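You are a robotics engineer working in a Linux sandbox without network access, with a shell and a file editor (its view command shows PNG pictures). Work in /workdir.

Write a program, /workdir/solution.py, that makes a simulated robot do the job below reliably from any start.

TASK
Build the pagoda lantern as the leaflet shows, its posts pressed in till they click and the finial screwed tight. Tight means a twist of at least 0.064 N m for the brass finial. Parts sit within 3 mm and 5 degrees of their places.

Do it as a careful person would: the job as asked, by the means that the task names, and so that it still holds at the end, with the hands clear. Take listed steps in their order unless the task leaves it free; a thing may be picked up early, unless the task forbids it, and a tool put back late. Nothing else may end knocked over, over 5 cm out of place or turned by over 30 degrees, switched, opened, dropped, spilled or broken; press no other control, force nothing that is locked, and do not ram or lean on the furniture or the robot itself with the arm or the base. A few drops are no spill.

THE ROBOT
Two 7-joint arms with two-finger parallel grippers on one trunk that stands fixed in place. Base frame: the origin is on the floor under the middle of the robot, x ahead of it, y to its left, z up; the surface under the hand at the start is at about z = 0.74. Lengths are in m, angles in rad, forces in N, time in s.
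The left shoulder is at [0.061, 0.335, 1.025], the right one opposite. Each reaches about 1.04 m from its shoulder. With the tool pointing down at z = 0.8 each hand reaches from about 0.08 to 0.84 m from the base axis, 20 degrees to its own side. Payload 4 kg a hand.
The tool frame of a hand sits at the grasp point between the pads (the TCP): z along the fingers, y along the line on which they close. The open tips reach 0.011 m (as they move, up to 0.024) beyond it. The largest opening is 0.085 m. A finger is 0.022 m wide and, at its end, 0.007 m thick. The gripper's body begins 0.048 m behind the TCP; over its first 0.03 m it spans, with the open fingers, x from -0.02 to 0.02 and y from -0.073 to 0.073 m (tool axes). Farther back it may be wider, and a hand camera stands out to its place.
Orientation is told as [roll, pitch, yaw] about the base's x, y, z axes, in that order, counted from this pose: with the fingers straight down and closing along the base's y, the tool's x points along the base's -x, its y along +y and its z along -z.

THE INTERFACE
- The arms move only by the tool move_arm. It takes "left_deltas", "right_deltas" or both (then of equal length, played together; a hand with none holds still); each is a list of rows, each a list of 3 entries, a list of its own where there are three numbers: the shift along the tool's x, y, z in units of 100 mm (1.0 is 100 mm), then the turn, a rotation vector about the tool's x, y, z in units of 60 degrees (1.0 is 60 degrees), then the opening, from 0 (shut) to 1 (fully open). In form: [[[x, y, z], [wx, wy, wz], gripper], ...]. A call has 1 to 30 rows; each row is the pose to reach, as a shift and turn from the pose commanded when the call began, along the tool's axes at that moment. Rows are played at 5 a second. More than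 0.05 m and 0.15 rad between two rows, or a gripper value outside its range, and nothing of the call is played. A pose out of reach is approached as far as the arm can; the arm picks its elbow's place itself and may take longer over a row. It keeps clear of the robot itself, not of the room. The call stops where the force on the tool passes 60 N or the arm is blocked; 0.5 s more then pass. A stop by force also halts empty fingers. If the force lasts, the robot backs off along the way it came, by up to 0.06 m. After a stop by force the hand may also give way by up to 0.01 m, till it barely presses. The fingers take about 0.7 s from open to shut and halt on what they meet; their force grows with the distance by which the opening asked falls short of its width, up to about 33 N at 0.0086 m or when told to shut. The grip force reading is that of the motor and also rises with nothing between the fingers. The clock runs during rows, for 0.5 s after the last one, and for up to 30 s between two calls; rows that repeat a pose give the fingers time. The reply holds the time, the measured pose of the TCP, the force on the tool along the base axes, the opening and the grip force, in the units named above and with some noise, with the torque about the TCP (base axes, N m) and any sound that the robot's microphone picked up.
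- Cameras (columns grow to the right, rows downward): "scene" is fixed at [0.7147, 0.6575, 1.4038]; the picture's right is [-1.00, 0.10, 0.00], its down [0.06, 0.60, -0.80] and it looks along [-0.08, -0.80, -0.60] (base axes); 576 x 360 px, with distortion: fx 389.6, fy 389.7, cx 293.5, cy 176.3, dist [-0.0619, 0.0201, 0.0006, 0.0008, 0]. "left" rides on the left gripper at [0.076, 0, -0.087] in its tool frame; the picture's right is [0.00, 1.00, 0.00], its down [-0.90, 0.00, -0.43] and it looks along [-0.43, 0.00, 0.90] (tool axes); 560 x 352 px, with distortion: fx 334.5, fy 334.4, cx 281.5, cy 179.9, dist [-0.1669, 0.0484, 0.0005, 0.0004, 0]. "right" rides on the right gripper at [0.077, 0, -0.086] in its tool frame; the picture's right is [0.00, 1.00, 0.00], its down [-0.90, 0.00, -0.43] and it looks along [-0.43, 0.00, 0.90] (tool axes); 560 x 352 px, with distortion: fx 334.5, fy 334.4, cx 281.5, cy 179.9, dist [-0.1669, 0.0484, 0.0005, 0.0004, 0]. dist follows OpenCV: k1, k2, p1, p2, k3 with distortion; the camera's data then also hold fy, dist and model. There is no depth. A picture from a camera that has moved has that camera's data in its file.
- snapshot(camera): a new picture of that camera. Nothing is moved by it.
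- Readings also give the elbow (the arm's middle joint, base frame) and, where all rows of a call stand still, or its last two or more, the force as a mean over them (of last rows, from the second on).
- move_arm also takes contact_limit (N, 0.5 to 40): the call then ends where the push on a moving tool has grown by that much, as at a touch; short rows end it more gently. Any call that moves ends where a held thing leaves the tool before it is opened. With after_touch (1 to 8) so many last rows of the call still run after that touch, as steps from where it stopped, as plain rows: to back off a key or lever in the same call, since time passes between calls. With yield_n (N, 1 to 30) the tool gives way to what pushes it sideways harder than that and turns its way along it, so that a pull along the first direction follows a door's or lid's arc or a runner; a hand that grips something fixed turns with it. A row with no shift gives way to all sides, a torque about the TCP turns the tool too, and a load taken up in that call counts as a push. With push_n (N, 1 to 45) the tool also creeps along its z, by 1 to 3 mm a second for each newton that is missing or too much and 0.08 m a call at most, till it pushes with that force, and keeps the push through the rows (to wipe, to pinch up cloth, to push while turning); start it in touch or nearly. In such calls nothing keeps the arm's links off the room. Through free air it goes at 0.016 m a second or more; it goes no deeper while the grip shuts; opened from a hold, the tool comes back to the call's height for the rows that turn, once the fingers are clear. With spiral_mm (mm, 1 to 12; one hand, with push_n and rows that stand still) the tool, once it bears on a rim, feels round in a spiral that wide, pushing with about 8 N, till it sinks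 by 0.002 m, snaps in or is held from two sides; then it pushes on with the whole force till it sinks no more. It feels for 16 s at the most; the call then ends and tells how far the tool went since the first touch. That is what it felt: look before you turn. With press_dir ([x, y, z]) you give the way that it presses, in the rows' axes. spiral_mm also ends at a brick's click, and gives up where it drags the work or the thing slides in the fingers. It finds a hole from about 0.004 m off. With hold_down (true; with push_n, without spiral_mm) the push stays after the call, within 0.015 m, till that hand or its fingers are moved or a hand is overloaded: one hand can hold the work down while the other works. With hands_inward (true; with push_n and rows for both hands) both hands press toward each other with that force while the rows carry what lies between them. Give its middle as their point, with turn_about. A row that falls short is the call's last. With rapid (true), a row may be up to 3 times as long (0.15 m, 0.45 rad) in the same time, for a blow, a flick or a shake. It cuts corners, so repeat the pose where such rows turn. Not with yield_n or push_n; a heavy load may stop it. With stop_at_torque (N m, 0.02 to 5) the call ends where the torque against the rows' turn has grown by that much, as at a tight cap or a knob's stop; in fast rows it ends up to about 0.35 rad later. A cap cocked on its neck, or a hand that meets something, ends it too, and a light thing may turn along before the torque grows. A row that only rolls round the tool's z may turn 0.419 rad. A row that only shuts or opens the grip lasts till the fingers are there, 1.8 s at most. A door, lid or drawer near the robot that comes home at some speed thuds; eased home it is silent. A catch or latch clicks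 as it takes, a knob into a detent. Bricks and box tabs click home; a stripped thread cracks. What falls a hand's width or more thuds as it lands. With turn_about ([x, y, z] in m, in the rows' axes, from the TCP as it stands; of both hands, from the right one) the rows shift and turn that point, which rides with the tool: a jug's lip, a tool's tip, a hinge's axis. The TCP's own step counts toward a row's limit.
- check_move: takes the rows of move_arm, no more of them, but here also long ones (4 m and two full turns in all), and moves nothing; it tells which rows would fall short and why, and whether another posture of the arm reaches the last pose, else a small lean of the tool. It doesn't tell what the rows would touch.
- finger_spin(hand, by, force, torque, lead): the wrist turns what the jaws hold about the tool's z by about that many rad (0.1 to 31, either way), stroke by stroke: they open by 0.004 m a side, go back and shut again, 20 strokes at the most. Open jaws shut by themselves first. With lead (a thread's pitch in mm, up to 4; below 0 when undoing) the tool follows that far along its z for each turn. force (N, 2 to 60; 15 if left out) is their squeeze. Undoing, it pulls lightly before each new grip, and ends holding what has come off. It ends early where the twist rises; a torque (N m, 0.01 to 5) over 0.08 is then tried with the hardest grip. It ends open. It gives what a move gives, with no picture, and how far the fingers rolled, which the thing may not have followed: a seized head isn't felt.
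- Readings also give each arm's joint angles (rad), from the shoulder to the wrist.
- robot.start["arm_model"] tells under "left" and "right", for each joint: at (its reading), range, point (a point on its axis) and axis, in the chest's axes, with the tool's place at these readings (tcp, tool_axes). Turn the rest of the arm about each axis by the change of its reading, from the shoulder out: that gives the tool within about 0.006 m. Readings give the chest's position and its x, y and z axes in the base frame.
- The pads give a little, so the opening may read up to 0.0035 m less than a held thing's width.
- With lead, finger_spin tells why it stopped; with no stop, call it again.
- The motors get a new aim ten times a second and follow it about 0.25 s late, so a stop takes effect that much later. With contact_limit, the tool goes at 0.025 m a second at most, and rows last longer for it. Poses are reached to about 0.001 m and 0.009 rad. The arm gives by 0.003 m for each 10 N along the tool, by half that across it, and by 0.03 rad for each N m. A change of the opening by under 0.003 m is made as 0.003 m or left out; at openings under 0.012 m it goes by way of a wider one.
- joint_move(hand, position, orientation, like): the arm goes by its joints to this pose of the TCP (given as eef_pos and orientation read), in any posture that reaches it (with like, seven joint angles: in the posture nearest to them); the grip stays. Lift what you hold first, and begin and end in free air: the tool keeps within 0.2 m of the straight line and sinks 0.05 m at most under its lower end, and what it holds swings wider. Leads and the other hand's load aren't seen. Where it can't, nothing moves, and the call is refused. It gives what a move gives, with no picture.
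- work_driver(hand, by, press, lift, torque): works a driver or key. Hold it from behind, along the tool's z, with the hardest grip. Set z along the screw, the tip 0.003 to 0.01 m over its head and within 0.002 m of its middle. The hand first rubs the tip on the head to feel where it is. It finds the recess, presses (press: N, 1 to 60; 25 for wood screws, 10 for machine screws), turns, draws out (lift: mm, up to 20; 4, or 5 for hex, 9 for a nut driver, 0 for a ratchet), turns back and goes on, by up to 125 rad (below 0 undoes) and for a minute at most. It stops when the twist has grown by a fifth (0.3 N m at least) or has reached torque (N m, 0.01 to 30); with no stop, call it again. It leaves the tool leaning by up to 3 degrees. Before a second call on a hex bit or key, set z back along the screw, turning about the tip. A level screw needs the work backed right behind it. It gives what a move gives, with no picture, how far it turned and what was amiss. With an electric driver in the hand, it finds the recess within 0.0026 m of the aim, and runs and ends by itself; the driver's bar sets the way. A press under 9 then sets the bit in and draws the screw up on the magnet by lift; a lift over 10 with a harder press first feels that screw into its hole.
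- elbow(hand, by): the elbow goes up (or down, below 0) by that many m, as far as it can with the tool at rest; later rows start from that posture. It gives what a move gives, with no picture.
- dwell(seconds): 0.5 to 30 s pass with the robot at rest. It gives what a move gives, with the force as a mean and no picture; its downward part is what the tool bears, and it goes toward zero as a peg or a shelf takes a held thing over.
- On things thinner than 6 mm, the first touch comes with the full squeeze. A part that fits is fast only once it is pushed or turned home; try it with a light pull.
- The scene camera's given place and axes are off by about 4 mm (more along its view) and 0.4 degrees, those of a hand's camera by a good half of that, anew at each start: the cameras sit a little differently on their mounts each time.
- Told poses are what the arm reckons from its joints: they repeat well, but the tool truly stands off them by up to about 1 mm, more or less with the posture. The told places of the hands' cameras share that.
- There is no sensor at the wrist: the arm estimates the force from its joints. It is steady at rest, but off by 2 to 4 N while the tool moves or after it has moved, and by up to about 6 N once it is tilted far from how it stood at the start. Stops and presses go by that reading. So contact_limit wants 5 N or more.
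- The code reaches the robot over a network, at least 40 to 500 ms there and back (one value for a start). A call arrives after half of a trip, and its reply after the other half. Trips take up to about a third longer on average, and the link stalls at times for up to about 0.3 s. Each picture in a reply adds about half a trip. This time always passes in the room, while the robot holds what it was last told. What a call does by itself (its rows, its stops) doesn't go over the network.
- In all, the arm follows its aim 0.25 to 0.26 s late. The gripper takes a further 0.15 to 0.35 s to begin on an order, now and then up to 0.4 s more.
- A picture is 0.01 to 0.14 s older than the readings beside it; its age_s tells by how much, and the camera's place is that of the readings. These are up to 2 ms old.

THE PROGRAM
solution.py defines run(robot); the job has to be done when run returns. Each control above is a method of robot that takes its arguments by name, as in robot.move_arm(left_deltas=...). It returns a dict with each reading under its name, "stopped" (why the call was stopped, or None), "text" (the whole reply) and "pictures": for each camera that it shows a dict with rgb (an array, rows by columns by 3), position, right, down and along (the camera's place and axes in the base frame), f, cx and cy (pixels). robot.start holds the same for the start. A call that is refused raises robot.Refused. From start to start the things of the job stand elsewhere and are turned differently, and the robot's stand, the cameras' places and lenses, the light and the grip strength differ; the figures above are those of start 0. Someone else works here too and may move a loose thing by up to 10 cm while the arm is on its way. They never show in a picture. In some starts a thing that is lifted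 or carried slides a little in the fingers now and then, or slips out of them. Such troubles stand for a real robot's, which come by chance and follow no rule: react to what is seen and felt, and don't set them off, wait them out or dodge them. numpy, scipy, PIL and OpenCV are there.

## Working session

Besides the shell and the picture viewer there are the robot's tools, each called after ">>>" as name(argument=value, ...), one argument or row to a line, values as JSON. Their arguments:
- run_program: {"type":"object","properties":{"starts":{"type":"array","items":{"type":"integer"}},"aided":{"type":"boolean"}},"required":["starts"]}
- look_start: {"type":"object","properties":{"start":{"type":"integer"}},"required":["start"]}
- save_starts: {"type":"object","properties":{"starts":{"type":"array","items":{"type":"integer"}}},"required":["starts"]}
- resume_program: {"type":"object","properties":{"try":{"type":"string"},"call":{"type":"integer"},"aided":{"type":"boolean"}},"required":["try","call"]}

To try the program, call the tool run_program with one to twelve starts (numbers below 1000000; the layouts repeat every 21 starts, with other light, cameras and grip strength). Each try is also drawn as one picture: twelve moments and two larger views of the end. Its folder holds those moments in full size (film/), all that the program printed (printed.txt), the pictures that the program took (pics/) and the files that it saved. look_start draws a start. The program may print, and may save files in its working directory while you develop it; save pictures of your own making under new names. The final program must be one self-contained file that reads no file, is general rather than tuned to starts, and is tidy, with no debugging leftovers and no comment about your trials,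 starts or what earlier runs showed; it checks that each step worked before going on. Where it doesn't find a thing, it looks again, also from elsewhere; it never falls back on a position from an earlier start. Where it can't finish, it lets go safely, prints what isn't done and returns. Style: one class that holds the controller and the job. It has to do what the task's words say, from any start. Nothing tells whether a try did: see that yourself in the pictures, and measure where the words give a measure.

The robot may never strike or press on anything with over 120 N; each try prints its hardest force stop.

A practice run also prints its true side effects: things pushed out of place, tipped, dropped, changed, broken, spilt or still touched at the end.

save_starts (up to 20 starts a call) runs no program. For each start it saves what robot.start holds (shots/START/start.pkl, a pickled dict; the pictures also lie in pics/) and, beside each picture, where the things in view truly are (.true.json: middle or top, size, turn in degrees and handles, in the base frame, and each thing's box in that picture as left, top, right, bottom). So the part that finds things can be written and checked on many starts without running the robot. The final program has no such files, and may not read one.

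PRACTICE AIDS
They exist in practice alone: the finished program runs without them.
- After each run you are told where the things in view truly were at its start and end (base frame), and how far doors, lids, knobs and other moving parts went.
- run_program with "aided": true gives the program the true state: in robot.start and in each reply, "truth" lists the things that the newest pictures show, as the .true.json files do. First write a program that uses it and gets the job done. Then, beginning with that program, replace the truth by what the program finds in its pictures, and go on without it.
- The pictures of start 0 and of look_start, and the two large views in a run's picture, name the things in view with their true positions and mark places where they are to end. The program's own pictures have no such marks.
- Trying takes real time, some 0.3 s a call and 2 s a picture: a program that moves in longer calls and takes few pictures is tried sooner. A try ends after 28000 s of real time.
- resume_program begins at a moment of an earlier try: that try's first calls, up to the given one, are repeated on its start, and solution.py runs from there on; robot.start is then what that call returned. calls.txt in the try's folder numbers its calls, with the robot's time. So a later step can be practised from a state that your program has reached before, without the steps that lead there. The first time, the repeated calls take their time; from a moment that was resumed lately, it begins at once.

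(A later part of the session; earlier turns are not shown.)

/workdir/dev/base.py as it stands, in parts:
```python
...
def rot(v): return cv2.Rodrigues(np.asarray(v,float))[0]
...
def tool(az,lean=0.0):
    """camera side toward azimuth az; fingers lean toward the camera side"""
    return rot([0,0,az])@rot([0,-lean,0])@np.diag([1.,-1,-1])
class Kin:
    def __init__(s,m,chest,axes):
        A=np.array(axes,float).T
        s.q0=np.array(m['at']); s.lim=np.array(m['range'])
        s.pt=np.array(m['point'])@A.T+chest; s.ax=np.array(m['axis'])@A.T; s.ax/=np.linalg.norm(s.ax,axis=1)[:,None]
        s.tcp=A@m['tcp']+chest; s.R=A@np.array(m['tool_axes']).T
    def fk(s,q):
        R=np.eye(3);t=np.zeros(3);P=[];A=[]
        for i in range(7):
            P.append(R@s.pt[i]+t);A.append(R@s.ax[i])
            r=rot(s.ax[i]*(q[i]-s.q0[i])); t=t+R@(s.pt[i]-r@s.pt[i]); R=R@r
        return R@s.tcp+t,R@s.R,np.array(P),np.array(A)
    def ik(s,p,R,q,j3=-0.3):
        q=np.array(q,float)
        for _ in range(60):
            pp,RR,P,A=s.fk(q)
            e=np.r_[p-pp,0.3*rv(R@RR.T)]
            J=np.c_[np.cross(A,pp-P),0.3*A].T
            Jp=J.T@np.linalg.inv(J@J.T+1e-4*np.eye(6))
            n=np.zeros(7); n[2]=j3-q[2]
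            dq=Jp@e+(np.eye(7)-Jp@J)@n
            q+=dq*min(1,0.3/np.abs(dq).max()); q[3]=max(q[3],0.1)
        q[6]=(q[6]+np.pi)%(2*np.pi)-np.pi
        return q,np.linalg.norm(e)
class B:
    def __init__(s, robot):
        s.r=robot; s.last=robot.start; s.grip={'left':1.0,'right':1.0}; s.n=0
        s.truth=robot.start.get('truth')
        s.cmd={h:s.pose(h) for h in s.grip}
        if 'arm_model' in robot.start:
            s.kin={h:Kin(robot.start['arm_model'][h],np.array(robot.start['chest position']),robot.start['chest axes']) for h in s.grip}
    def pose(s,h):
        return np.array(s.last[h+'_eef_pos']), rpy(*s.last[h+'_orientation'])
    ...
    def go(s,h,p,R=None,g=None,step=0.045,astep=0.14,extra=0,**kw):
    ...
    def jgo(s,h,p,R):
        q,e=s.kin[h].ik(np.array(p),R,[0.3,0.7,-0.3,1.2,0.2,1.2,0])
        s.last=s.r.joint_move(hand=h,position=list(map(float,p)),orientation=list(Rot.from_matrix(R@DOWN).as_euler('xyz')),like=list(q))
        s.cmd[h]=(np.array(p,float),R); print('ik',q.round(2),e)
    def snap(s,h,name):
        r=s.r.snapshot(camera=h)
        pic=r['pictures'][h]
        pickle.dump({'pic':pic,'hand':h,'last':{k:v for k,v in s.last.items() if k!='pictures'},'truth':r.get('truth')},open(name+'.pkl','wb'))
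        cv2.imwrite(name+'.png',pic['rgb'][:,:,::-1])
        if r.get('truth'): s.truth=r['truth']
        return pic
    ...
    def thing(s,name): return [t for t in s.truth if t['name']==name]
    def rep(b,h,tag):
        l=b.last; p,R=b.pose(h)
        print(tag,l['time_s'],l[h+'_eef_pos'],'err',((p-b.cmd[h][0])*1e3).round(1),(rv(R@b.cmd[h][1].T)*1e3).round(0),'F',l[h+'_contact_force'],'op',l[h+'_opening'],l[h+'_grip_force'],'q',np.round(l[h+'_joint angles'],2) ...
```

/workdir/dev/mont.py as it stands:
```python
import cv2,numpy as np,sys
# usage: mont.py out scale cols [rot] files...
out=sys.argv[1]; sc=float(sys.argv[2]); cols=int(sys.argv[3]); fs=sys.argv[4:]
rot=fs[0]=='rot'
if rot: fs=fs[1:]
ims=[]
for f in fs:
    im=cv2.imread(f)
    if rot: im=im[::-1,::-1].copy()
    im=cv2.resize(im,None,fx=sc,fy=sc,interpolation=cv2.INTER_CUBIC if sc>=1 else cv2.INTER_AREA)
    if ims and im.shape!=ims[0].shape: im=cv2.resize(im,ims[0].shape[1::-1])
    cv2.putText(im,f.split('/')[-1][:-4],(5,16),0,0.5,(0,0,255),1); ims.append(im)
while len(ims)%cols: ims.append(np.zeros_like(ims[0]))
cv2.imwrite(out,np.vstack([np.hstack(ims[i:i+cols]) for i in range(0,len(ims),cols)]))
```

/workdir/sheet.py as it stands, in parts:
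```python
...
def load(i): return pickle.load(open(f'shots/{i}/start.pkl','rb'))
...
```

View /workdir/view/a.png

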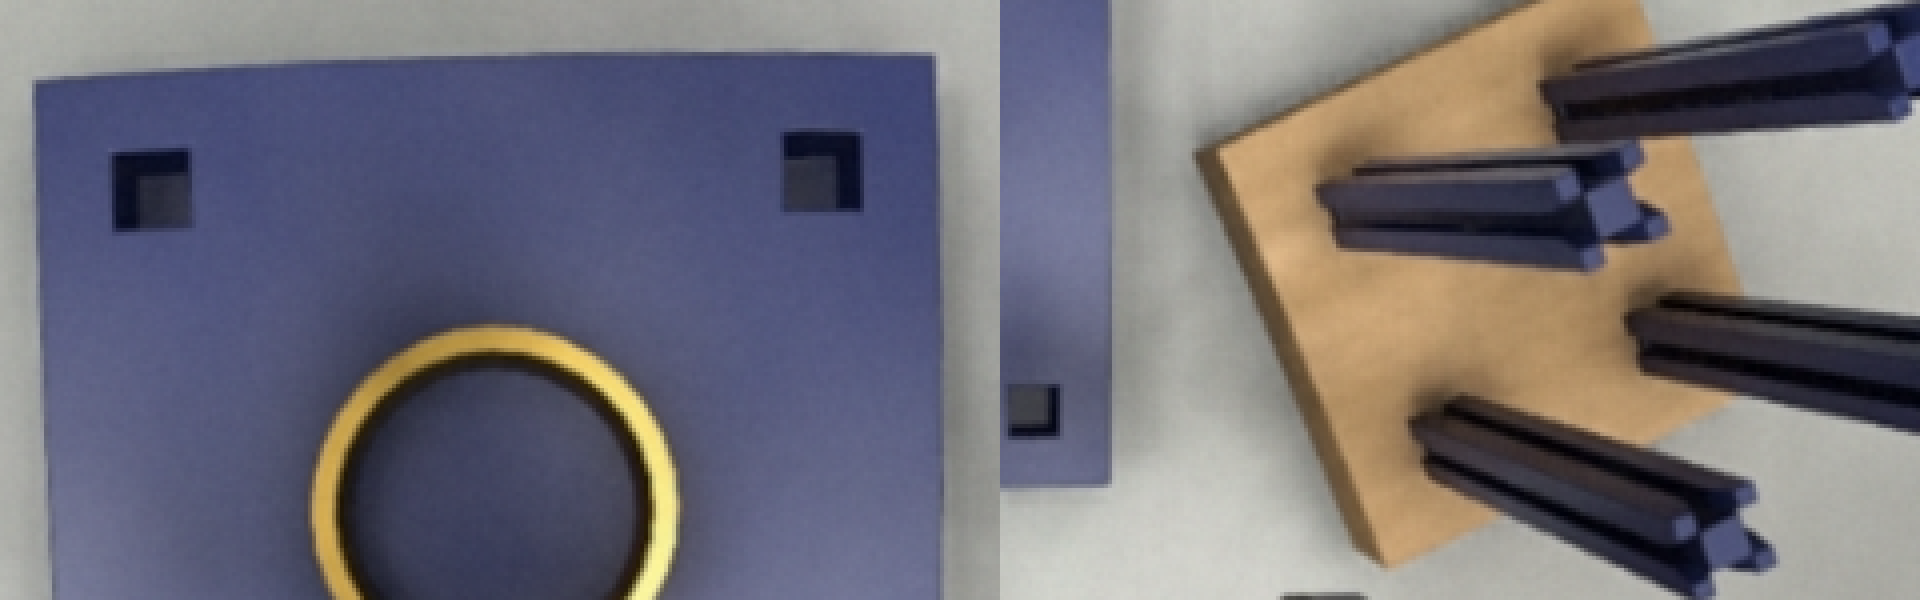

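```bash
cd /workdir; cat > dev/e1.py <<'E'
Z=np.array([0,0,1.])
def run(robot):
    b=B(robot)
    c=np.array([0.6166,0.0104,0]); yaw=np.radians(1.4); Rc=rot([0,0,yaw])
    b.jgo('right',[0.55,-0.2,1.05],tool(0,0.2))
    b.jgo('left',[0.5,0.45,1.05],tool(0,0.2))
    h='right'
    pb=np.array([0.6018,-0.155,0]); Rb=rot([0,0,np.radians(25)])
    for k,(s,t,lean,mode) in enumerate([((-1,1),(1,1),0.4,'dir'),((-1,-1),(-1,1),0.0,'rows'),((1,1),(1,-1),0.0,'spiral'),((1,-1),(-1,-1),0.0,'push')]):
        p=pb+Rb@[s[0]*0.03,s[1]*0.03,0]; R=tool(np.radians(25),lean)
        zg=0.862
        b.go(h,p+Z*0.93,R,g=0.4)
        b.go(h,p+Z*zg,R,step=0.02); b.go(h,None,g=0,extra=4); b.rep(h,'shut')
        dp=b.pose(h)[0]-(p+Z*zg)
        b.go(h,p+Z*0.9,step=0.01); b.go(h,p+Z*1.0)
        q=c+Rc@[t[0]*0.05,t[1]*0.05,0]; R=tool(yaw,lean)
        if mode=='spiral': q=q+[0.002,0.0015,0]
        b.go(h,q+Z*1.0,R); b.go(h,q+Z*(zg+0.018),step=0.03,extra=1); b.rep(h,'hover'); b.snap(h,f'hover{k}')
        down=list(R.T@-Z)
        if mode=='rows':
            b.go(h,q+Z*(zg-0.002),step=0.002,contact_limit=6); b.rep(h,'touch')
            for i in range(8):
                b.go(h,b.cmd[h][0]-Z*0.0015,extra=2); b.rep(h,'step')
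        elif mode=='dir':
            b.go(h,q+Z*(zg-0.002),step=0.002,contact_limit=6); b.rep(h,'touch')
            b.go(h,None,extra=14,push_n=30,press_dir=down); b.rep(h,'push')
        elif mode=='spiral':
            b.go(h,None,extra=3,push_n=30,spiral_mm=5); b.rep(h,'spiral')
        else:
            b.go(h,q+Z*(zg-0.002),step=0.002,contact_limit=6); b.rep(h,'touch')
            for f in (10,15,20,25,30):
                b.go(h,None,extra=6,push_n=f); b.rep(h,f'push {f}')
        b.last=robot.dwell(seconds=0.5); b.rep(h,'dwell')
        b.snap(h,f'in{k}')
        b.go(h,None,g=0.4,extra=3); b.rep(h,'open')
        b.go(h,q+Z*0.95); b.snap(h,f'done{k}')
        print([t for t in b.thing('grooved post') if t['centre'][1]>-0.1])
E
cat dev/base.py dev/e1.py > solution.py
```

```text
(no output)
```

>>> run_program(
  starts=[1],
  aided=true,
)

```text
start 1: the program ran to its end; ended at 130 s after 72 calls; force stops 0; side effects: none; picture: runs/008_start1/film.png
truly, at the start (base frame, m): lantern plinth middle [0.616, 0.011, 0.756], turned -88.0 degrees; fretwork pane middle [0.569, 0.318, 0.793], turned 2.0 degrees; fretwork pane middle [0.571, 0.268, 0.793], turned 2.0 degrees; fretwork pane middle [0.573, 0.218, 0.793], turned 2.0 degrees; fretwork pane middle [0.575, 0.168, 0.793], turned 2.0 degrees; pink votive middle [0.756, 0.002, 0.77], turned 48.0 degrees; pagoda roof middle [0.788, -0.195, 0.784], turned -101.0 degrees; grooved post middle [0.562, -0.141, 0.808], turned -65.0 degrees; grooved post middle [0.587, -0.195, 0.808], turned -65.0 degrees; grooved post middle [0.642, -0.169, 0.808], turned -65.0 degrees; grooved post middle [0.616, -0.115, 0.808], turned -65.0 degrees; brass finial middle [0.68, 0.157, 0.754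], turned 174.0 degrees; pane block middle [0.572, 0.243, 0.753], turned -88.0 degrees; post block middle [0.602, -0.155, 0.751], turned -65.0 degrees; drip pan middle [0.61, -0.388, 0.765], turned -90.0 degrees; drip pan middle [0.61, -0.475, 0.765], turned -90.0 degrees
truly, at the end (base frame, m): lantern plinth middle [0.616, 0.011, 0.756], turned -88.0 degrees; fretwork pane middle [0.569, 0.318, 0.793], turned 2.0 degrees; fretwork pane middle [0.571, 0.268, 0.793], turned 2.0 degrees; fretwork pane middle [0.573, 0.218, 0.793], turned 2.0 degrees; fretwork pane middle [0.575, 0.168, 0.793], turned 2.0 degrees; pink votive middle [0.756, 0.002, 0.77], turned 48.0 degrees; pagoda roof middle [0.788, -0.195, 0.784], turned -101.0 degrees; grooved post middle [0.665, 0.062, 0.811], turned -88.0 degrees; grooved post middle [0.565, 0.059, 0.812], turned -88.0 degrees; grooved post middle [0.568, -0.041, 0.811], turned -88.0 degrees; grooved post middle [0.668, -0.038, 0.811], turned -88.0 degrees; brass finial middle [0.68, 0.157, 0.754], turned 174.0 degrees; post block middle [0.602, -0.155, 0.751], turned -65.0 degrees; pane block middle [0.572, 0.243, 0.753], turned -88.0 degrees; drip pan middle [0.61, -0.388, 0.765], turned -90.0 degrees; plain brass cup middle [0.785, -0.355, 0.771], turned -90.0 degrees
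.811], 'size': [0.016, 0.016, 0.117], 'yaw': -88.0, 'tilt': 0, 'foot_top_z': [0.752, 0.869]}]
shut 105.2 [0.6428, -0.1689, 0.8618] err [ 1.1  0.6 -0.2] [1. 4. 5.] F [0.9, -0.2, 0.7] op 0.0161 28.9 q [0.12, 0.89, -0.31, 1.12, 0.26, 1.18, 0.01]  
hover 111.0 [0.5684, -0.0405, 0.8803] err [0.6 0.3 0.3] [-2.  2.  7.] F [0.5, -0.1, 1.3] op 0.0161 28.8 q [0.39, 0.81, -0.25, 1.2, 0.2, 1.16, -0.61]  
touch 114.1 [0.569, -0.0405, 0.865] err [0. 0. 0.] [0. 0. 0.] F [0.6, -1.0, 2.7] op 0.0161 29.1 q [0.4, 0.83, -0.24, 1.22, 0.2, 1.12, -0.62] stopped in row 11 (right hand): the force on the tool changed by as much as was asked; the commanded pose now lies on the row's line, as far along as the tool got ["stopped in row 11 (right hand): the force on the tool changed by as much as was asked; the commanded pose now lies on the row's line, as far along as the tool got"]
push 10 116.1 [0.5692, -0.0403, 0.8649] err [0. 0. 0.] [0. 0. 0.] F [-0.2, -2.2, 10.1] op 0.0161 28.7 q [0.4, 0.83, -0.24, 1.22, 0.2, 1.12, -0.62]  
push 15 118.2 [0.5694, -0.0401, 0.8647] err [0. 0. 0.] [0. 0. 0.] F [-0.6, -3.1, 15.9] op 0.0161 28.7 q [0.4, 0.83, -0.24, 1.21, 0.2, 1.12, -0.62]  
push 20 120.2 [0.5696, -0.041, 0.864] err [0. 0. 0.] [0. 0. 0.] F [-3.0, -2.6, 19.4] op 0.0161 29.0 q [0.4, 0.83, -0.24, 1.22, 0.2, 1.11, -0.62]  ['heard: snap']
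push 25 122.3 [0.5696, -0.041, 0.8639] err [0. 0. 0.] [0. 0. 0.] F [-5.2, -3.6, 25.2] op 0.0161 29.0 q [0.4, 0.83, -0.24, 1.22, 0.2, 1.11, -0.62]  
push 30 124.4 [0.5713, -0.0409, 0.8454] err [0. 0. 0.] [0. 0. 0.] F [-0.5, -2.5, 18.5] op 0.0161 28.4 q [0.4, 0.85, -0.23, 1.24, 0.2, 1.07, -0.62]  
dwell 125.5 [0.5713, -0.0409, 0.8454] err [0. 0. 0.] [0. 0. 0.] F [-0.7, -2.1, 18.9] op 0.0161 28.5 q [0.4, 0.85, -0.23, 1.24, 0.2, 1.07, -0.62]  
open 128.0 [0.5713, -0.041, 0.8454] err [ 0.  -0.1  0. ] [0. 0. 0.] F [0.3, 0.6, 1.5] op 0.0339 0.1 q [0.4, 0.85, -0.23, 1.24, 0.2, 1.07, -0.62]  
[{'name': 'grooved post', 'centre': [0.665, 0.062, 0.811], 'size': [0.016, 0.016, 0.117], 'yaw': -88.0, 'tilt': 0, 'foot_top_z': [0.752, 0.869]}, {'name': 'grooved post', 'centre': [0.565, 0.059, 0.812], 'size': [0.016, 0.016, 0.117], 'yaw': -88.0, 'tilt': 0, 'foot_top_z': [0.753, 0.87]}, {'name': 'grooved post', 'centre': [0.568, -0.041, 0.811], 'size': [0.016, 0.016, 0.117], 'yaw': -88.0, 'tilt': 0, 'foot_top_z': [0.752, 0.869]}, {'name': 'grooved post', 'centre': [0.668, -0.038, 0.811], 'size': [0.016, 0.016, 0.117], 'yaw': -88.0, 'tilt': 0, 'foot_top_z': [0.752, 0.869]}]
```

```bash
cd /workdir; R=$(ls -d runs/*|tail -1); sed 's/ q \[[^]]*\]//' $R/printed.txt | cut -c1-420; python3 dev/mont.py view/a.png 0.85 4 $R/hover*.png $R/in?.png $R/done?.png
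```

```text
ik [ 0.09  0.36 -0.3   1.44  0.19  1.17 -0.41] 1.2564875770655143e-16
ik [-0.55  0.24 -0.3   1.6   0.02  1.12  0.25] 2.335452323789827e-16
shut 22.2 [0.5619, -0.1405, 0.8621] err [-0.  -0.   0.1] [ 3. -1. -1.] F [0.9, -0.7, -0.3] op 0.0161 28.7  
hover 28.5 [0.6653, 0.0616, 0.88] err [-0.1 -0.   0. ] [-2.  2.  2.] F [0.9, -0.8, 0.8] op 0.0161 28.9  
touch 31.9 [0.6659, 0.0616, 0.8654] err [0. 0. 0.] [0. 0. 0.] F [0.2, 0.3, 1.9] op 0.0161 28.7 stopped in row 11 (right hand): the force on the tool changed by as much as was asked; the commanded pose now lies on the row's line, as far along as the tool got ["stopped in row 11 (right hand): the force on the tool changed by as much as was asked; the commanded pose now lies on the row's line, as far along as the tool g
push 35.5 [0.6686, 0.0621, 0.8441] err [0. 0. 0.] [0. 0. 0.] F [-4.0, -5.1, 26.7] op 0.0161 28.4  ['heard: snap']
dwell 36.7 [0.6686, 0.0621, 0.8441] err [0. 0. 0.] [0. 0. 0.] F [-3.9, -5.2, 26.6] op 0.0161 29.1  
open 39.6 [0.6681, 0.0618, 0.8441] err [-0.5 -0.3  0. ] [-2. -2. -1.] F [0.0, -0.3, 1.6] op 0.0339 0.1  
[{'name': 'grooved post', 'centre': [0.665, 0.062, 0.811], 'size': [0.016, 0.016, 0.117], 'yaw': -88.0, 'tilt': 0, 'foot_top_z': [0.752, 0.869]}]
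shut 48.0 [0.5879, -0.1947, 0.8619] err [ 0.6  0.2 -0.1] [-1. -3.  1.] F [0.7, 0.1, 1.5] op 0.0161 28.4  
hover 56.6 [0.5656, 0.0595, 0.8799] err [ 0.2  0.3 -0.1] [-2. -2.  3.] F [1.1, -0.3, -0.8] op 0.0161 29.0  
touch 59.7 [0.566, 0.0593, 0.8648] err [0. 0. 0.] [0. 0. 0.] F [0.7, 0.3, 2.4] op 0.0161 29.4 stopped in row 11 (right hand): the force on the tool changed by as much as was asked; the commanded pose now lies on the row's line, as far along as the tool got ["stopped in row 11 (right hand): the force on the tool changed by as much as was asked; the commanded pose now lies on the row's line, as far along as the tool go
step 61.0 [0.566, 0.0593, 0.8648] err [0.  0.  1.5] [0. 0. 0.] F [0.7, 0.2, 4.4] op 0.0161 28.3  
step 62.2 [0.5661, 0.0594, 0.8648] err [0.1 0.1 3. ] [0. 0. 0.] F [0.2, -0.1, 7.1] op 0.0161 28.8  
step 63.5 [0.5663, 0.0594, 0.8647] err [0.3 0.1 4.4] [0. 0. 0.] F [0.0, -0.4, 8.4] op 0.0161 28.2  
step 64.7 [0.5663, 0.0595, 0.8647] err [0.3 0.2 5.9] [-1.  2. -0.] F [-0.7, -0.8, 11.2] op 0.0161 28.8  
step 66.0 [0.5664, 0.0595, 0.8647] err [0. 0. 0.] [0. 0. 0.] F [-1.0, -1.3, 12.8] op 0.0161 28.1  
step 67.3 [0.5668, 0.0597, 0.8647] err [0.4 0.2 1.5] [ 0. -2.  0.] F [-1.1, -1.4, 15.4] op 0.0161 28.5  
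step 68.5 [0.5666, 0.0596, 0.8647] err [0.2 0.1 3. ] [ 1. -6.  0.] F [-0.7, -1.4, 16.4] op 0.0161 28.5  
step 69.8 [0.5673, 0.0597, 0.8646] err [0.9 0.2 4.4] [ 1. -7.  1.] F [-1.2, -1.2, 18.2] op 0.0161 28.5  
dwell 71.0 [0.5673, 0.0597, 0.8646] err [0.9 0.2 4.4] [ 1. -7.  1.] F [-1.3, -1.4, 18.4] op 0.0161 29.5  
open 73.9 [0.5671, 0.0595, 0.8648] err [0.7 0.  4.6] [-1. -5. -0.] F [0.6, 0.9, 0.9] op 0.0339 0.2  
[{'name': 'grooved post', 'centre': [0.665, 0.062, 0.811], 'size': [0.016, 0.016, 0.117], 'yaw': -88.0, 'tilt': 0, 'foot_top_z': [0.752, 0.869]}, {'name': 'grooved post', 'centre': [0.565, 0.059, 0.812], 'size': [0.016, 0.016, 0.117], 'yaw': -88.0, 'tilt': 0, 'foot_top_z': [0.753, 0.87]}]
shut 80.7 [0.6162, -0.1157, 0.8611] err [-0.1 -0.6 -0.9] [ 3.  4. -2.] F [1.2, -0.4, -0.3] op 0.0161 28.3  
hover 88.0 [0.6695, -0.0383, 0.8783] err [-0.3 -1.4 -1.7] [2. 5. 1.] F [2.6, -1.1, -0.8] op 0.0161 28.9  
spiral 94.5 [0.6669, -0.0386, 0.8214] err [0. 0. 0.] [0. 0. 0.] F [1.0, 1.2, 3.3] op 0.0161 28.7 stopped in row 4 (right hand): it sank and bears again, or is held from two sides; the commanded pose is now the measured one ['the right tool went since the first touch: [-0.0025, -0.0004, -0.0534]', 'heard: snap', 'stopped in row 4 (right hand): it sank and bears again, or is held from two sides; the commanded pose is n
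dwell 95.7 [0.6669, -0.0386, 0.8214] err [0. 0. 0.] [-0.  0.  2.] F [0.8, 1.1, 2.7] op 0.0161 29.2  
open 97.8 [0.6669, -0.0386, 0.8215] err [0.  0.  0.1] [-0.  0.  2.] F [1.0, 0.9, 3.1] op 0.0339 0.0  
[{'name': 'grooved post', 'centre': [0.665, 0.062, 0.811], 'size': [0.016, 0.016, 0.117], 'yaw': -88.0, 'tilt': 0, 'foot_top_z': [0.752, 0.869]}, {'name': 'grooved post', 'centre': [0.565, 0.059, 0.812], 'size': [0.016, 0.016, 0.117], 'yaw': -88.0, 'tilt': 0, 'foot_top_z': [0.753, 0.87]}, {'name': 'grooved post', 'centre': [0.668, -0.038, 0.811], 'size': [0.016, 0.016, 0.117], 'yaw': -88.0, 'tilt': 0, 'foot_top_z': [
shut 105.2 [0.6428, -0.1689, 0.8618] err [ 1.1  0.6 -0.2] [1. 4. 5.] F [0.9, -0.2, 0.7] op 0.0161 28.9  
hover 111.0 [0.5684, -0.0405, 0.8803] err [0.6 0.3 0.3] [-2.  2.  7.] F [0.5, -0.1, 1.3] op 0.0161 28.8  
touch 114.1 [0.569, -0.0405, 0.865] err [0. 0. 0.] [0. 0. 0.] F [0.6, -1.0, 2.7] op 0.0161 29.1 stopped in row 11 (right hand): the force on the tool changed by as much as was asked; the commanded pose now lies on the row's line, as far along as the tool got ["stopped in row 11 (right hand): the force on the tool changed by as much as was asked; the commanded pose now lies on the row's line, as far along as the tool 
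push 10 116.1 [0.5692, -0.0403, 0.8649] err [0. 0. 0.] [0. 0. 0.] F [-0.2, -2.2, 10.1] op 0.0161 28.7  
push 15 118.2 [0.5694, -0.0401, 0.8647] err [0. 0. 0.] [0. 0. 0.] F [-0.6, -3.1, 15.9] op 0.0161 28.7  
push 20 120.2 [0.5696, -0.041, 0.864] err [0. 0. 0.] [0. 0. 0.] F [-3.0, -2.6, 19.4] op 0.0161 29.0  ['heard: snap']
push 25 122.3 [0.5696, -0.041, 0.8639] err [0. 0. 0.] [0. 0. 0.] F [-5.2, -3.6, 25.2] op 0.0161 29.0  
push 30 124.4 [0.5713, -0.0409, 0.8454] err [0. 0. 0.] [0. 0. 0.] F [-0.5, -2.5, 18.5] op 0.0161 28.4  
dwell 125.5 [0.5713, -0.0409, 0.8454] err [0. 0. 0.] [0. 0. 0.] F [-0.7, -2.1, 18.9] op 0.0161 28.5  
open 128.0 [0.5713, -0.041, 0.8454] err [ 0.  -0.1  0. ] [0. 0. 0.] F [0.3, 0.6, 1.5] op 0.0339 0.1  
[{'name': 'grooved post', 'centre': [0.665, 0.062, 0.811], 'size': [0.016, 0.016, 0.117], 'yaw': -88.0, 'tilt': 0, 'foot_top_z': [0.752, 0.869]}, {'name': 'grooved post', 'centre': [0.565, 0.059, 0.812], 'size': [0.016, 0.016, 0.117], 'yaw': -88.0, 'tilt': 0, 'foot_top_z': [0.753, 0.87]}, {'name': 'grooved post', 'centre': [0.568, -0.041, 0.811], 'size': [0.016, 0.016, 0.117], 'yaw': -88.0, 'tilt': 0, 'foot_top_z': [
```

View /workdir/view/a.png

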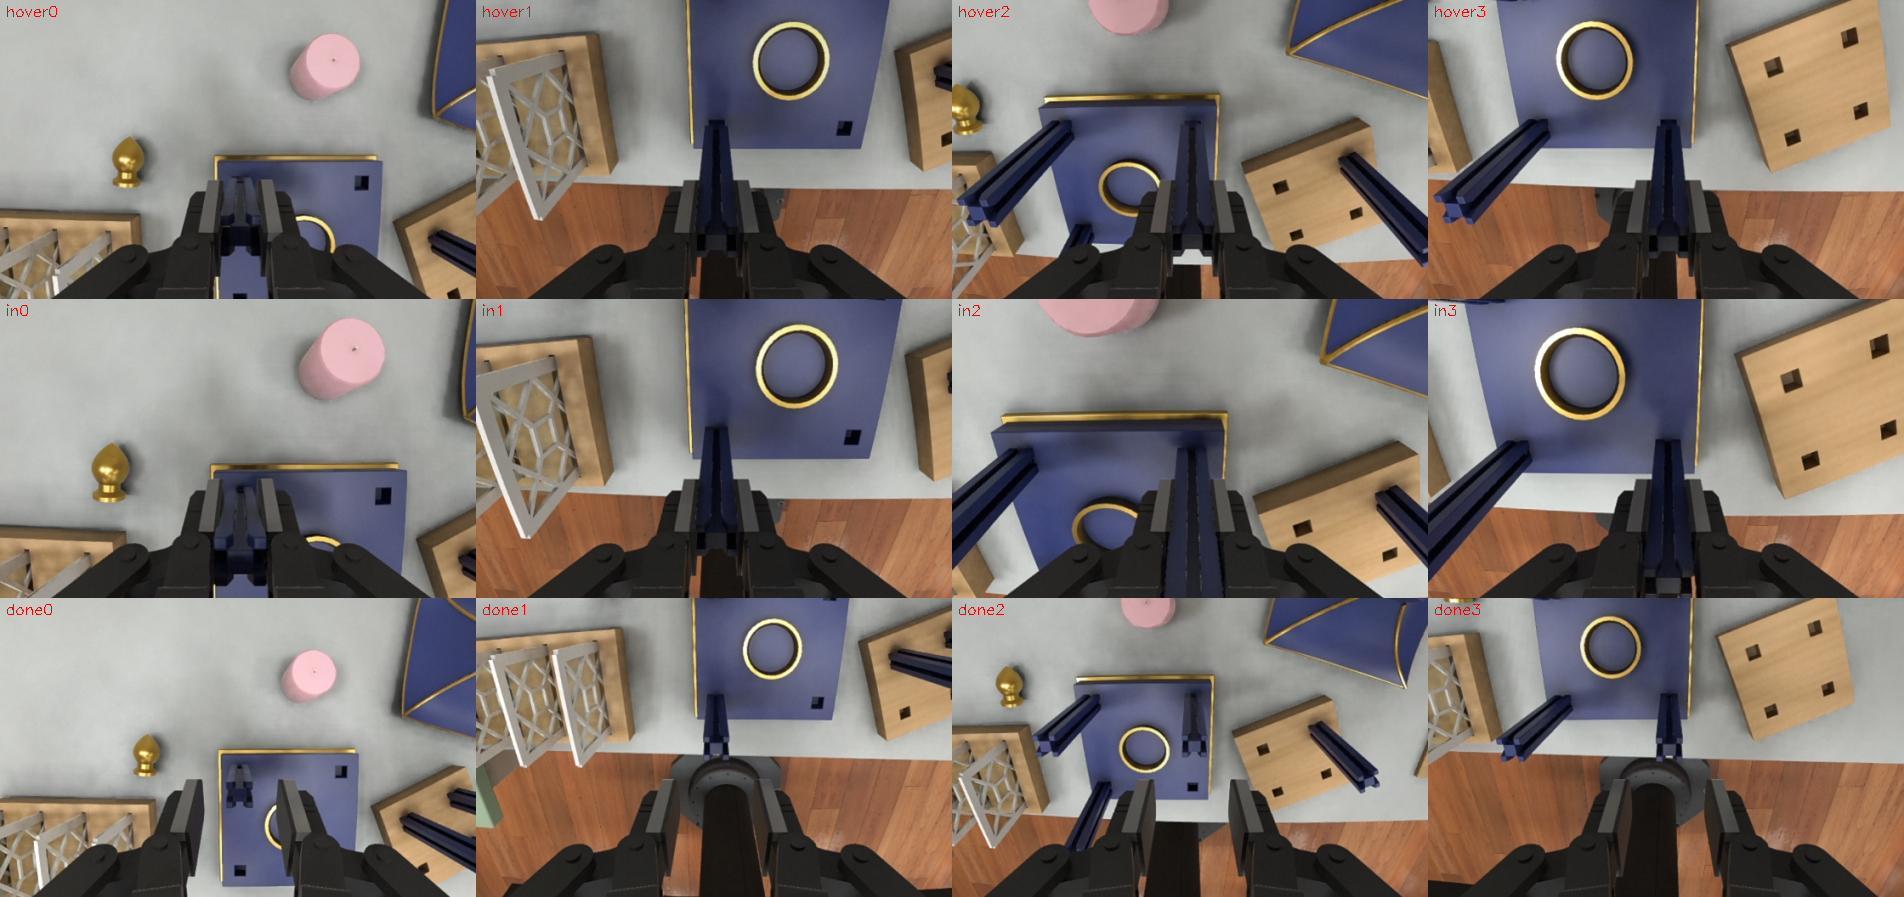

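```bash
cd /workdir; tail -2 runs/008_start1/calls.txt; python3 - <<'E'
s=open('dev/base.py').read()
s=s.replace("""        if 'arm_model' in robot.start:
            s.kin={h:Kin(robot.start['arm_model'][h],""","""        if 1:
            s.kin={h:Kin(robot.start.get('arm_model',AM)[h],""")
import pickle
s=s.replace("class Kin:","AM="+repr(pickle.load(open('shots/1/start.pkl','rb'))['arm_model'])+"\nclass Kin:")
s=s.replace("""l['stopped'] or '',[x for x in l['text'].split('\\n') if not x.startswith(('left_','right_','left j','right j','chest','time'))] or '')""","""[x[:150] for x in l['text'].split('\\n') if not x.startswith(('left_','right_','left j','right j','chest','time'))] or '')""")
s=s.replace("""'q',np.round(l[h+'_joint angles'],2).tolist(),""","""'Tz',l[h+'_torque'][2],""")
open('dev/base.py','w').write(s)
E
cat > dev/e1.py <<'E'
Z=np.array([0,0,1.])
def run(robot):
    b=B(robot); print('arm_model' in robot.start, robot.start['pictures'].keys())
    c=np.array([0.6166,0.0104,0]); yaw=np.radians(1.4); Rc=rot([0,0,yaw])
    h='right'; b.grip[h]=0.4
    q=c+Rc@[-0.05,0.05,0]; R=tool(yaw,0)
    b.go(h,q+Z*0.95,R,g=0); b.go(h,q+Z*0.905,extra=2)
    b.go(h,q+Z*0.885,step=0.002,contact_limit=6); b.rep(h,'touch')
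    for f in (15,25,40):
        b.go(h,None,extra=6,push_n=f); b.rep(h,f'push {f}')
    b.go(h,q+Z*0.95); b.go(h,[0.6,-0.1,1.0],g=0.7)
    # votive
    v=np.array([0.756,0.002,0]); R=tool(yaw,0.35)
    b.go(h,v+Z*0.9,R); b.go(h,v+Z*0.86); b.snap(h,'vot0'); b.go(h,v+Z*0.802,step=0.02); b.go(h,None,g=0,extra=4); b.rep(h,'shut')
    b.go(h,v+Z*0.95); b.snap(h,'vot1'); b.go(h,c+Z*0.95); b.go(h,c+Z*0.845,step=0.02);b.rep(h,'hover'); b.snap(h,'vot2')
    b.go(h,c+Z*0.82,step=0.002,contact_limit=6); b.rep(h,'touch')
    b.go(h,None,g=0.62,extra=3); b.rep(h,'open'); b.go(h,c+Z*0.95); b.snap(h,'vot3'); print(b.thing('pink votive'))
    b.go(h,[0.55,-0.35,1.05])
    h='left'
    pb=np.array([0.572,0.243,0]); Rb=rot([0,0,np.radians(2)])
    for k,(off,az,lean,err) in enumerate([((0,-0.05),0,0.3,(0,0)),((0,0.05),0,0,(0,0.0015)),((0.05,0),-np.pi/2,0.3,(0,0.0015)),((-0.05,0),-np.pi/2,0,(0.002,0.001))]):
        p=pb+Rb@[0,-0.075+0.05*k,0]; R=tool(np.radians(2),lean); zg=0.838
        b.go(h,p+Z*1.0,R,g=0.3); b.go(h,p+Z*0.9,extra=1); b.snap(h,f'pane{k}a')
        b.go(h,p+Z*zg,step=0.02); b.go(h,None,g=0,extra=4); b.rep(h,'shut')
        b.go(h,p+Z*0.88,step=0.01); b.go(h,p+Z*1.0); b.snap(h,f'pane{k}b')
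        q=c+Rc@[off[0]+err[0],off[1]+err[1],0]; R=tool(yaw+az,lean)
        b.go(h,q+Z*1.0,R); b.go(h,q+Z*(zg+0.123+0.006),step=0.02,extra=1); b.rep(h,'hover'); b.snap(h,f'pane{k}c')
        b.go(h,q+Z*(zg+0.11),step=0.002,contact_limit=6); b.rep(h,'enter')
        if not b.last['stopped']:
            b.go(h,q+Z*(zg+0.01),step=0.005,contact_limit=7); b.rep(h,'touch')
        b.snap(h,f'pane{k}d')
        b.go(h,None,g=0.25,extra=3); b.go(h,q+Z*1.0); b.snap(h,f'pane{k}e')
    print(b.thing('fretwork pane'))
    b.go(h,[0.55,0.35,1.05],tool(0,0.2))
    h='right'
    p=np.array([0.788,-0.195,0]); R=tool(np.radians(-11),0.3); zg=0.825
    b.go(h,p+Z*0.95-[0.03,0,0],R,g=0.65); b.snap(h,'roof0'); b.go(h,p+Z*0.87); b.snap(h,'roof1'); b.go(h,p+Z*zg,step=0.01,contact_limit=7); b.go(h,None,g=0,extra=4); b.rep(h,'shut')
    b.go(h,p+Z*0.87,step=0.01); b.go(h,p+Z*1.0-[0.03,0,0],step=0.02); b.snap(h,'roof2'); b.go(h,c+Z*1.0,tool(yaw,0.3),step=0.02); b.rep(h,'over'); b.snap(h,'roof3')
    b.go(h,c+Z*0.96,step=0.01); b.go(h,c+Z*0.92,step=0.002,contact_limit=6); b.rep(h,'touch')
    for f in (8,15):
        b.go(h,None,extra=6,push_n=f,press_dir=list(R.T@-Z)); b.rep(h,f'push {f}')
    b.go(h,None,g=0.65,extra=3); b.go(h,c+Z*1.02); b.snap(h,'roof4'); print(b.thing('pagoda roof'))
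E
cat dev/base.py dev/e1.py > solution.py
```

```text
71 130.0 s move_arm
72 130.2 s snapshot
```

>>> resume_program(
  try="runs/008_start1",
  call=72,
  aided=true,
)

```text
start 1: the program ran to its end; ended at 310 s after 110 calls; force stops 0; side effects: none; picture: runs/009_start1/film.png
truly, at the start (base frame, m): lantern plinth middle [0.616, 0.011, 0.756], turned -88.0 degrees; fretwork pane middle [0.569, 0.318, 0.793], turned 2.0 degrees; fretwork pane middle [0.571, 0.268, 0.793], turned 2.0 degrees; fretwork pane middle [0.573, 0.218, 0.793], turned 2.0 degrees; fretwork pane middle [0.575, 0.168, 0.793], turned 2.0 degrees; pink votive middle [0.756, 0.002, 0.77], turned 48.0 degrees; pagoda roof middle [0.788, -0.195, 0.784], turned -101.0 degrees; grooved post middle [0.562, -0.141, 0.808], turned -65.0 degrees; grooved post middle [0.587, -0.195, 0.808], turned -65.0 degrees; grooved post middle [0.642, -0.169, 0.808], turned -65.0 degrees; grooved post middle [0.616, -0.115, 0.808], turned -65.0 degrees; brass finial middle [0.68, 0.157, 0.754], turned 174.0 degrees; pane block middle [0.572, 0.243, 0.753], turned -88.0 degrees; post block middle [0.602, -0.155, 0.751], turned -65.0 degrees; drip pan middle [0.61, -0.388, 0.765], turned -90.0 degrees; drip pan middle [0.61, -0.475, 0.765], turned -90.0 degrees
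truly, at the end (base frame, m): lantern plinth middle [0.617, 0.011, 0.756], turned -88.0 degrees; fretwork pane middle [0.567, 0.01, 0.811], turned -88.0 degrees; fretwork pane middle [0.666, 0.013, 0.811], turned -88.0 degrees; fretwork pane middle [0.616, 0.061, 0.811], turned 1.0 degrees; fretwork pane middle [0.618, -0.039, 0.811], turned 2.0 degrees; pink votive middle [0.616, 0.011, 0.794], turned 47.0 degrees; pagoda roof middle [0.618, 0.012, 0.904], turned -88.0 degrees; grooved post middle [0.665, 0.062, 0.811], turned -88.0 degrees; grooved post middle [0.565, 0.06, 0.811], turned -88.0 degrees; grooved post middle [0.568, -0.04, 0.811], turned -88.0 degrees; grooved post middle [0.668, -0.038, 0.811], turned -88.0 degrees; brass finial middle [0.68, 0.157, 0.754], turned 174.0 degrees; post block middle [0.602, -0.155, 0.751], turned -65.0 degrees; pane block middle [0.572, 0.243, 0.753], turned -88.0 degrees
, 0.9669] err [-0.   1.1 -0.1] [-4. -3.  3.] F [-0.3, 2.1, -1.5] op 0.0032 24.6 Tz 0.12 
enter 240.3 [0.6665, 0.0133, 0.9472] err [-0.   0.2 -0.8] [-4. -2.  2.] F [-1.4, 1.9, -1.2] op 0.0032 24.5 Tz 0.26 
touch 245.2 [0.6672, 0.0129, 0.8552] err [0. 0. 0.] [0. 0. 0.] F [-0.9, 1.9, -0.7] op 0.0032 24.2 Tz 0.21 ["stopped in row 20 (left hand): the force on the tool changed by as much as was asked; the commanded pose now lies on the row's line, as far along as t"]
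shut 257.6 [0.5699, 0.3185, 0.8389] err [0.5 0.5 0.9] [ 2.  2. -5.] F [-1.9, 0.6, -0.5] op 0.0032 23.9 Tz 0.17 
hover 265.1 [0.5682, 0.0107, 0.9668] err [-0.4  0.5 -0.2] [ 3.  0. -3.] F [-0.4, 2.0, 0.3] op 0.0032 23.8 Tz 0.25 
enter 268.0 [0.5678, 0.0105, 0.9484] err [-0.8  0.3  0.4] [-2.  2. -3.] F [-2.6, 0.7, 0.9] op 0.0032 24.0 Tz 0.29 
touch 272.9 [0.5676, 0.0101, 0.8569] err [0. 0. 0.] [0. 0. 0.] F [-1.3, -1.8, -1.3] op 0.0032 24.2 Tz 0.26 ["stopped in row 20 (left hand): the force on the tool changed by as much as was asked; the commanded pose now lies on the row's line, as far along as t"]
[{'name': 'fretwork pane', 'centre': [0.567, 0.01, 0.811], 'size': [0.091, 0.003, 0.094], 'yaw': -88.0, 'tilt': 0, 'foot_top_z': [0.764, 0.858]}, {'name': 'fretwork pane', 'centre': [0.666, 0.013, 0.811], 'size': [0.091, 0.003, 0.094], 'yaw': -88.0, 'tilt': 0, 'foot_top_z': [0.764, 0.858]}, {'name': 'fretwork pane', 'centre': [0.616, 0.061, 0.811], 'size': [0.091, 0.003, 0.094], 'yaw': 1.0, 'tilt': 0, 'foot_top_z': [0.764, 0.858]}, {'name': 'fretwork pane', 'centre': [0.618, -0.039, 0.811], 'size': [0.091, 0.003, 0.094], 'yaw': 2.0, 'tilt': 0, 'foot_top_z': [0.764, 0.858]}]
shut 289.5 [0.7871, -0.1949, 0.8246] err [-0.9  0.1 -0.4] [-2.  0. -0.] F [-0.6, 0.4, 3.2] op 0.0318 29.2 Tz 0.1 
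over 296.7 [0.616, 0.0113, 1.0002] err [-0.6  0.9  0.2] [-4.  2. -1.] F [1.4, -0.9, -2.8] op 0.0318 28.9 Tz 0.08 
touch 301.9 [0.6161, 0.0109, 0.9437] err [0. 0. 0.] [0. 0. 0.] F [0.2, 0.7, -1.3] op 0.0318 28.9 Tz 0.29 ["stopped in row 12 (right hand): the force on the tool changed by as much as was asked; the commanded pose now lies on the row's line, as far along as "]
push 8 303.9 [0.6163, 0.0111, 0.9437] err [0. 0. 0.] [0. 0. 0.] F [-1.4, -0.3, 5.5] op 0.0318 28.6 Tz 0.26 
push 15 306.0 [0.6163, 0.0111, 0.9437] err [0. 0. 0.] [0. 0. 0.] F [-3.7, -2.0, 12.8] op 0.0318 29.3 Tz 0.25 
[{'name': 'pagoda roof', 'centre': [0.618, 0.012, 0.904], 'size': [0.16, 0.16, 0.089], 'yaw': -88.0, 'tilt': 0, 'foot_top_z': [0.859, 0.948]}]
```

```bash
cd /workdir; R=$(ls -d runs/*|tail -1); head -26 $R/printed.txt | cut -c1-170; python3 dev/mont.py view/a.png 0.7 5 $R/pane*.png $R/roof*.png $R/vot*.png
```

```text
True dict_keys(['right'])
touch 136.5 [0.5652, 0.0589, 0.8946] err [0. 0. 0.] [0. 0. 0.] F [1.0, 0.9, 2.0] op 0.0 20.1 Tz 0.05 ["stopped in row 8 (right hand): the force on the tool changed by as 
push 15 138.6 [0.5671, 0.0611, 0.8943] err [0. 0. 0.] [0. 0. 0.] F [-1.4, 0.1, 15.5] op 0.0 21.5 Tz 0.1 
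push 25 140.6 [0.5665, 0.0604, 0.8933] err [0. 0. 0.] [0. 0. 0.] F [-4.1, -2.8, 25.4] op 0.0 19.1 Tz -0.08 ['heard: snap']
push 40 142.7 [0.5666, 0.0606, 0.8933] err [0. 0. 0.] [0. 0. 0.] F [-8.4, -6.9, 40.2] op 0.0 19.0 Tz 0.05 
shut 151.8 [0.7553, 0.0008, 0.8018] err [-0.7 -1.2 -0.2] [-4. -1. -1.] F [-0.9, -1.1, 1.4] op 0.0395 28.7 Tz 0.22 
hover 157.0 [0.6165, 0.0095, 0.8444] err [-0.1 -0.9 -0.6] [-3. -3. -1.] F [0.7, -0.7, -0.1] op 0.0395 28.9 Tz 0.21 
touch 160.6 [0.6166, 0.0097, 0.8254] err [0. 0. 0.] [0. 0. 0.] F [-0.2, 0.0, 2.6] op 0.0395 29.2 Tz 0.11 ["stopped in row 13 (right hand): the force on the tool changed b
open 162.4 [0.6166, 0.0097, 0.8255] err [0.  0.  0.1] [0. 0. 0.] F [0.3, 0.3, 2.1] op 0.0525 0.1 Tz 0.09 
[{'name': 'pink votive', 'centre': [0.616, 0.01, 0.794], 'size': [0.04, 0.04, 0.06], 'yaw': 47.0, 'tilt': 0, 'foot_top_z': [0.764, 0.824]}]
shut 175.9 [0.5748, 0.1685, 0.8383] err [0.2 0.5 0.3] [-2.  2. -1.] F [-2.4, -0.6, -2.6] op 0.0032 23.7 Tz 0.16 
hover 182.9 [0.6174, -0.04, 0.9665] err [-0.4 -0.4 -0.5] [-0.  2.  0.] F [-0.9, 0.0, -2.0] op 0.0032 23.6 Tz 0.2 
enter 186.5 [0.6175, -0.0394, 0.9484] err [-0.3  0.2  0.4] [-2.  2. -0.] F [-0.2, -0.2, -1.6] op 0.0032 24.0 Tz 0.25 
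touch 191.3 [0.618, -0.0395, 0.856] err [0. 0. 0.] [0. 0. 0.] F [-1.2, 1.4, 0.6] op 0.0032 24.0 Tz 0.25 ["stopped in row 20 (left hand): the force on the tool changed by 
shut 203.4 [0.5726, 0.2185, 0.8373] err [-0.3  0.5 -0.7] [ 0. -0. -3.] F [-0.8, 0.1, -1.0] op 0.0032 24.4 Tz 0.31 
hover 210.7 [0.6149, 0.0616, 0.9662] err [-0.4 -0.3 -0.8] [2. 2. 0.] F [0.0, 0.6, -1.1] op 0.0032 24.0 Tz 0.25 
enter 213.6 [0.6149, 0.0615, 0.9474] err [-0.4 -0.4 -0.6] [-0.  2.  0.] F [-1.1, 1.6, -1.7] op 0.0032 24.1 Tz 0.19 
touch 218.5 [0.6149, 0.0612, 0.8555] err [0. 0. 0.] [0. 0. 0.] F [-2.0, 0.7, -0.2] op 0.0032 24.3 Tz 0.2 ["stopped in row 20 (left hand): the force on the tool changed by
shut 229.7 [0.5716, 0.2684, 0.8373] err [ 0.5  0.4 -0.7] [-2. -4. -3.] F [-0.3, 0.7, -2.7] op 0.0032 24.8 Tz 0.15 
hover 237.4 [0.6665, 0.0142, 0.9669] err [-0.   1.1 -0.1] [-4. -3.  3.] F [-0.3, 2.1, -1.5] op 0.0032 24.6 Tz 0.12 
enter 240.3 [0.6665, 0.0133, 0.9472] err [-0.   0.2 -0.8] [-4. -2.  2.] F [-1.4, 1.9, -1.2] op 0.0032 24.5 Tz 0.26 
touch 245.2 [0.6672, 0.0129, 0.8552] err [0. 0. 0.] [0. 0. 0.] F [-0.9, 1.9, -0.7] op 0.0032 24.2 Tz 0.21 ["stopped in row 20 (left hand): the force on the tool changed b
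shut 257.6 [0.5699, 0.3185, 0.8389] err [0.5 0.5 0.9] [ 2.  2. -5.] F [-1.9, 0.6, -0.5] op 0.0032 23.9 Tz 0.17 
hover 265.1 [0.5682, 0.0107, 0.9668] err [-0.4  0.5 -0.2] [ 3.  0. -3.] F [-0.4, 2.0, 0.3] op 0.0032 23.8 Tz 0.25 
enter 268.0 [0.5678, 0.0105, 0.9484] err [-0.8  0.3  0.4] [-2.  2. -3.] F [-2.6, 0.7, 0.9] op 0.0032 24.0 Tz 0.29 
touch 272.9 [0.5676, 0.0101, 0.8569] err [0. 0. 0.] [0. 0. 0.] F [-1.3, -1.8, -1.3] op 0.0032 24.2 Tz 0.26 ["stopped in row 20 (left hand): the force on the tool changed 
```

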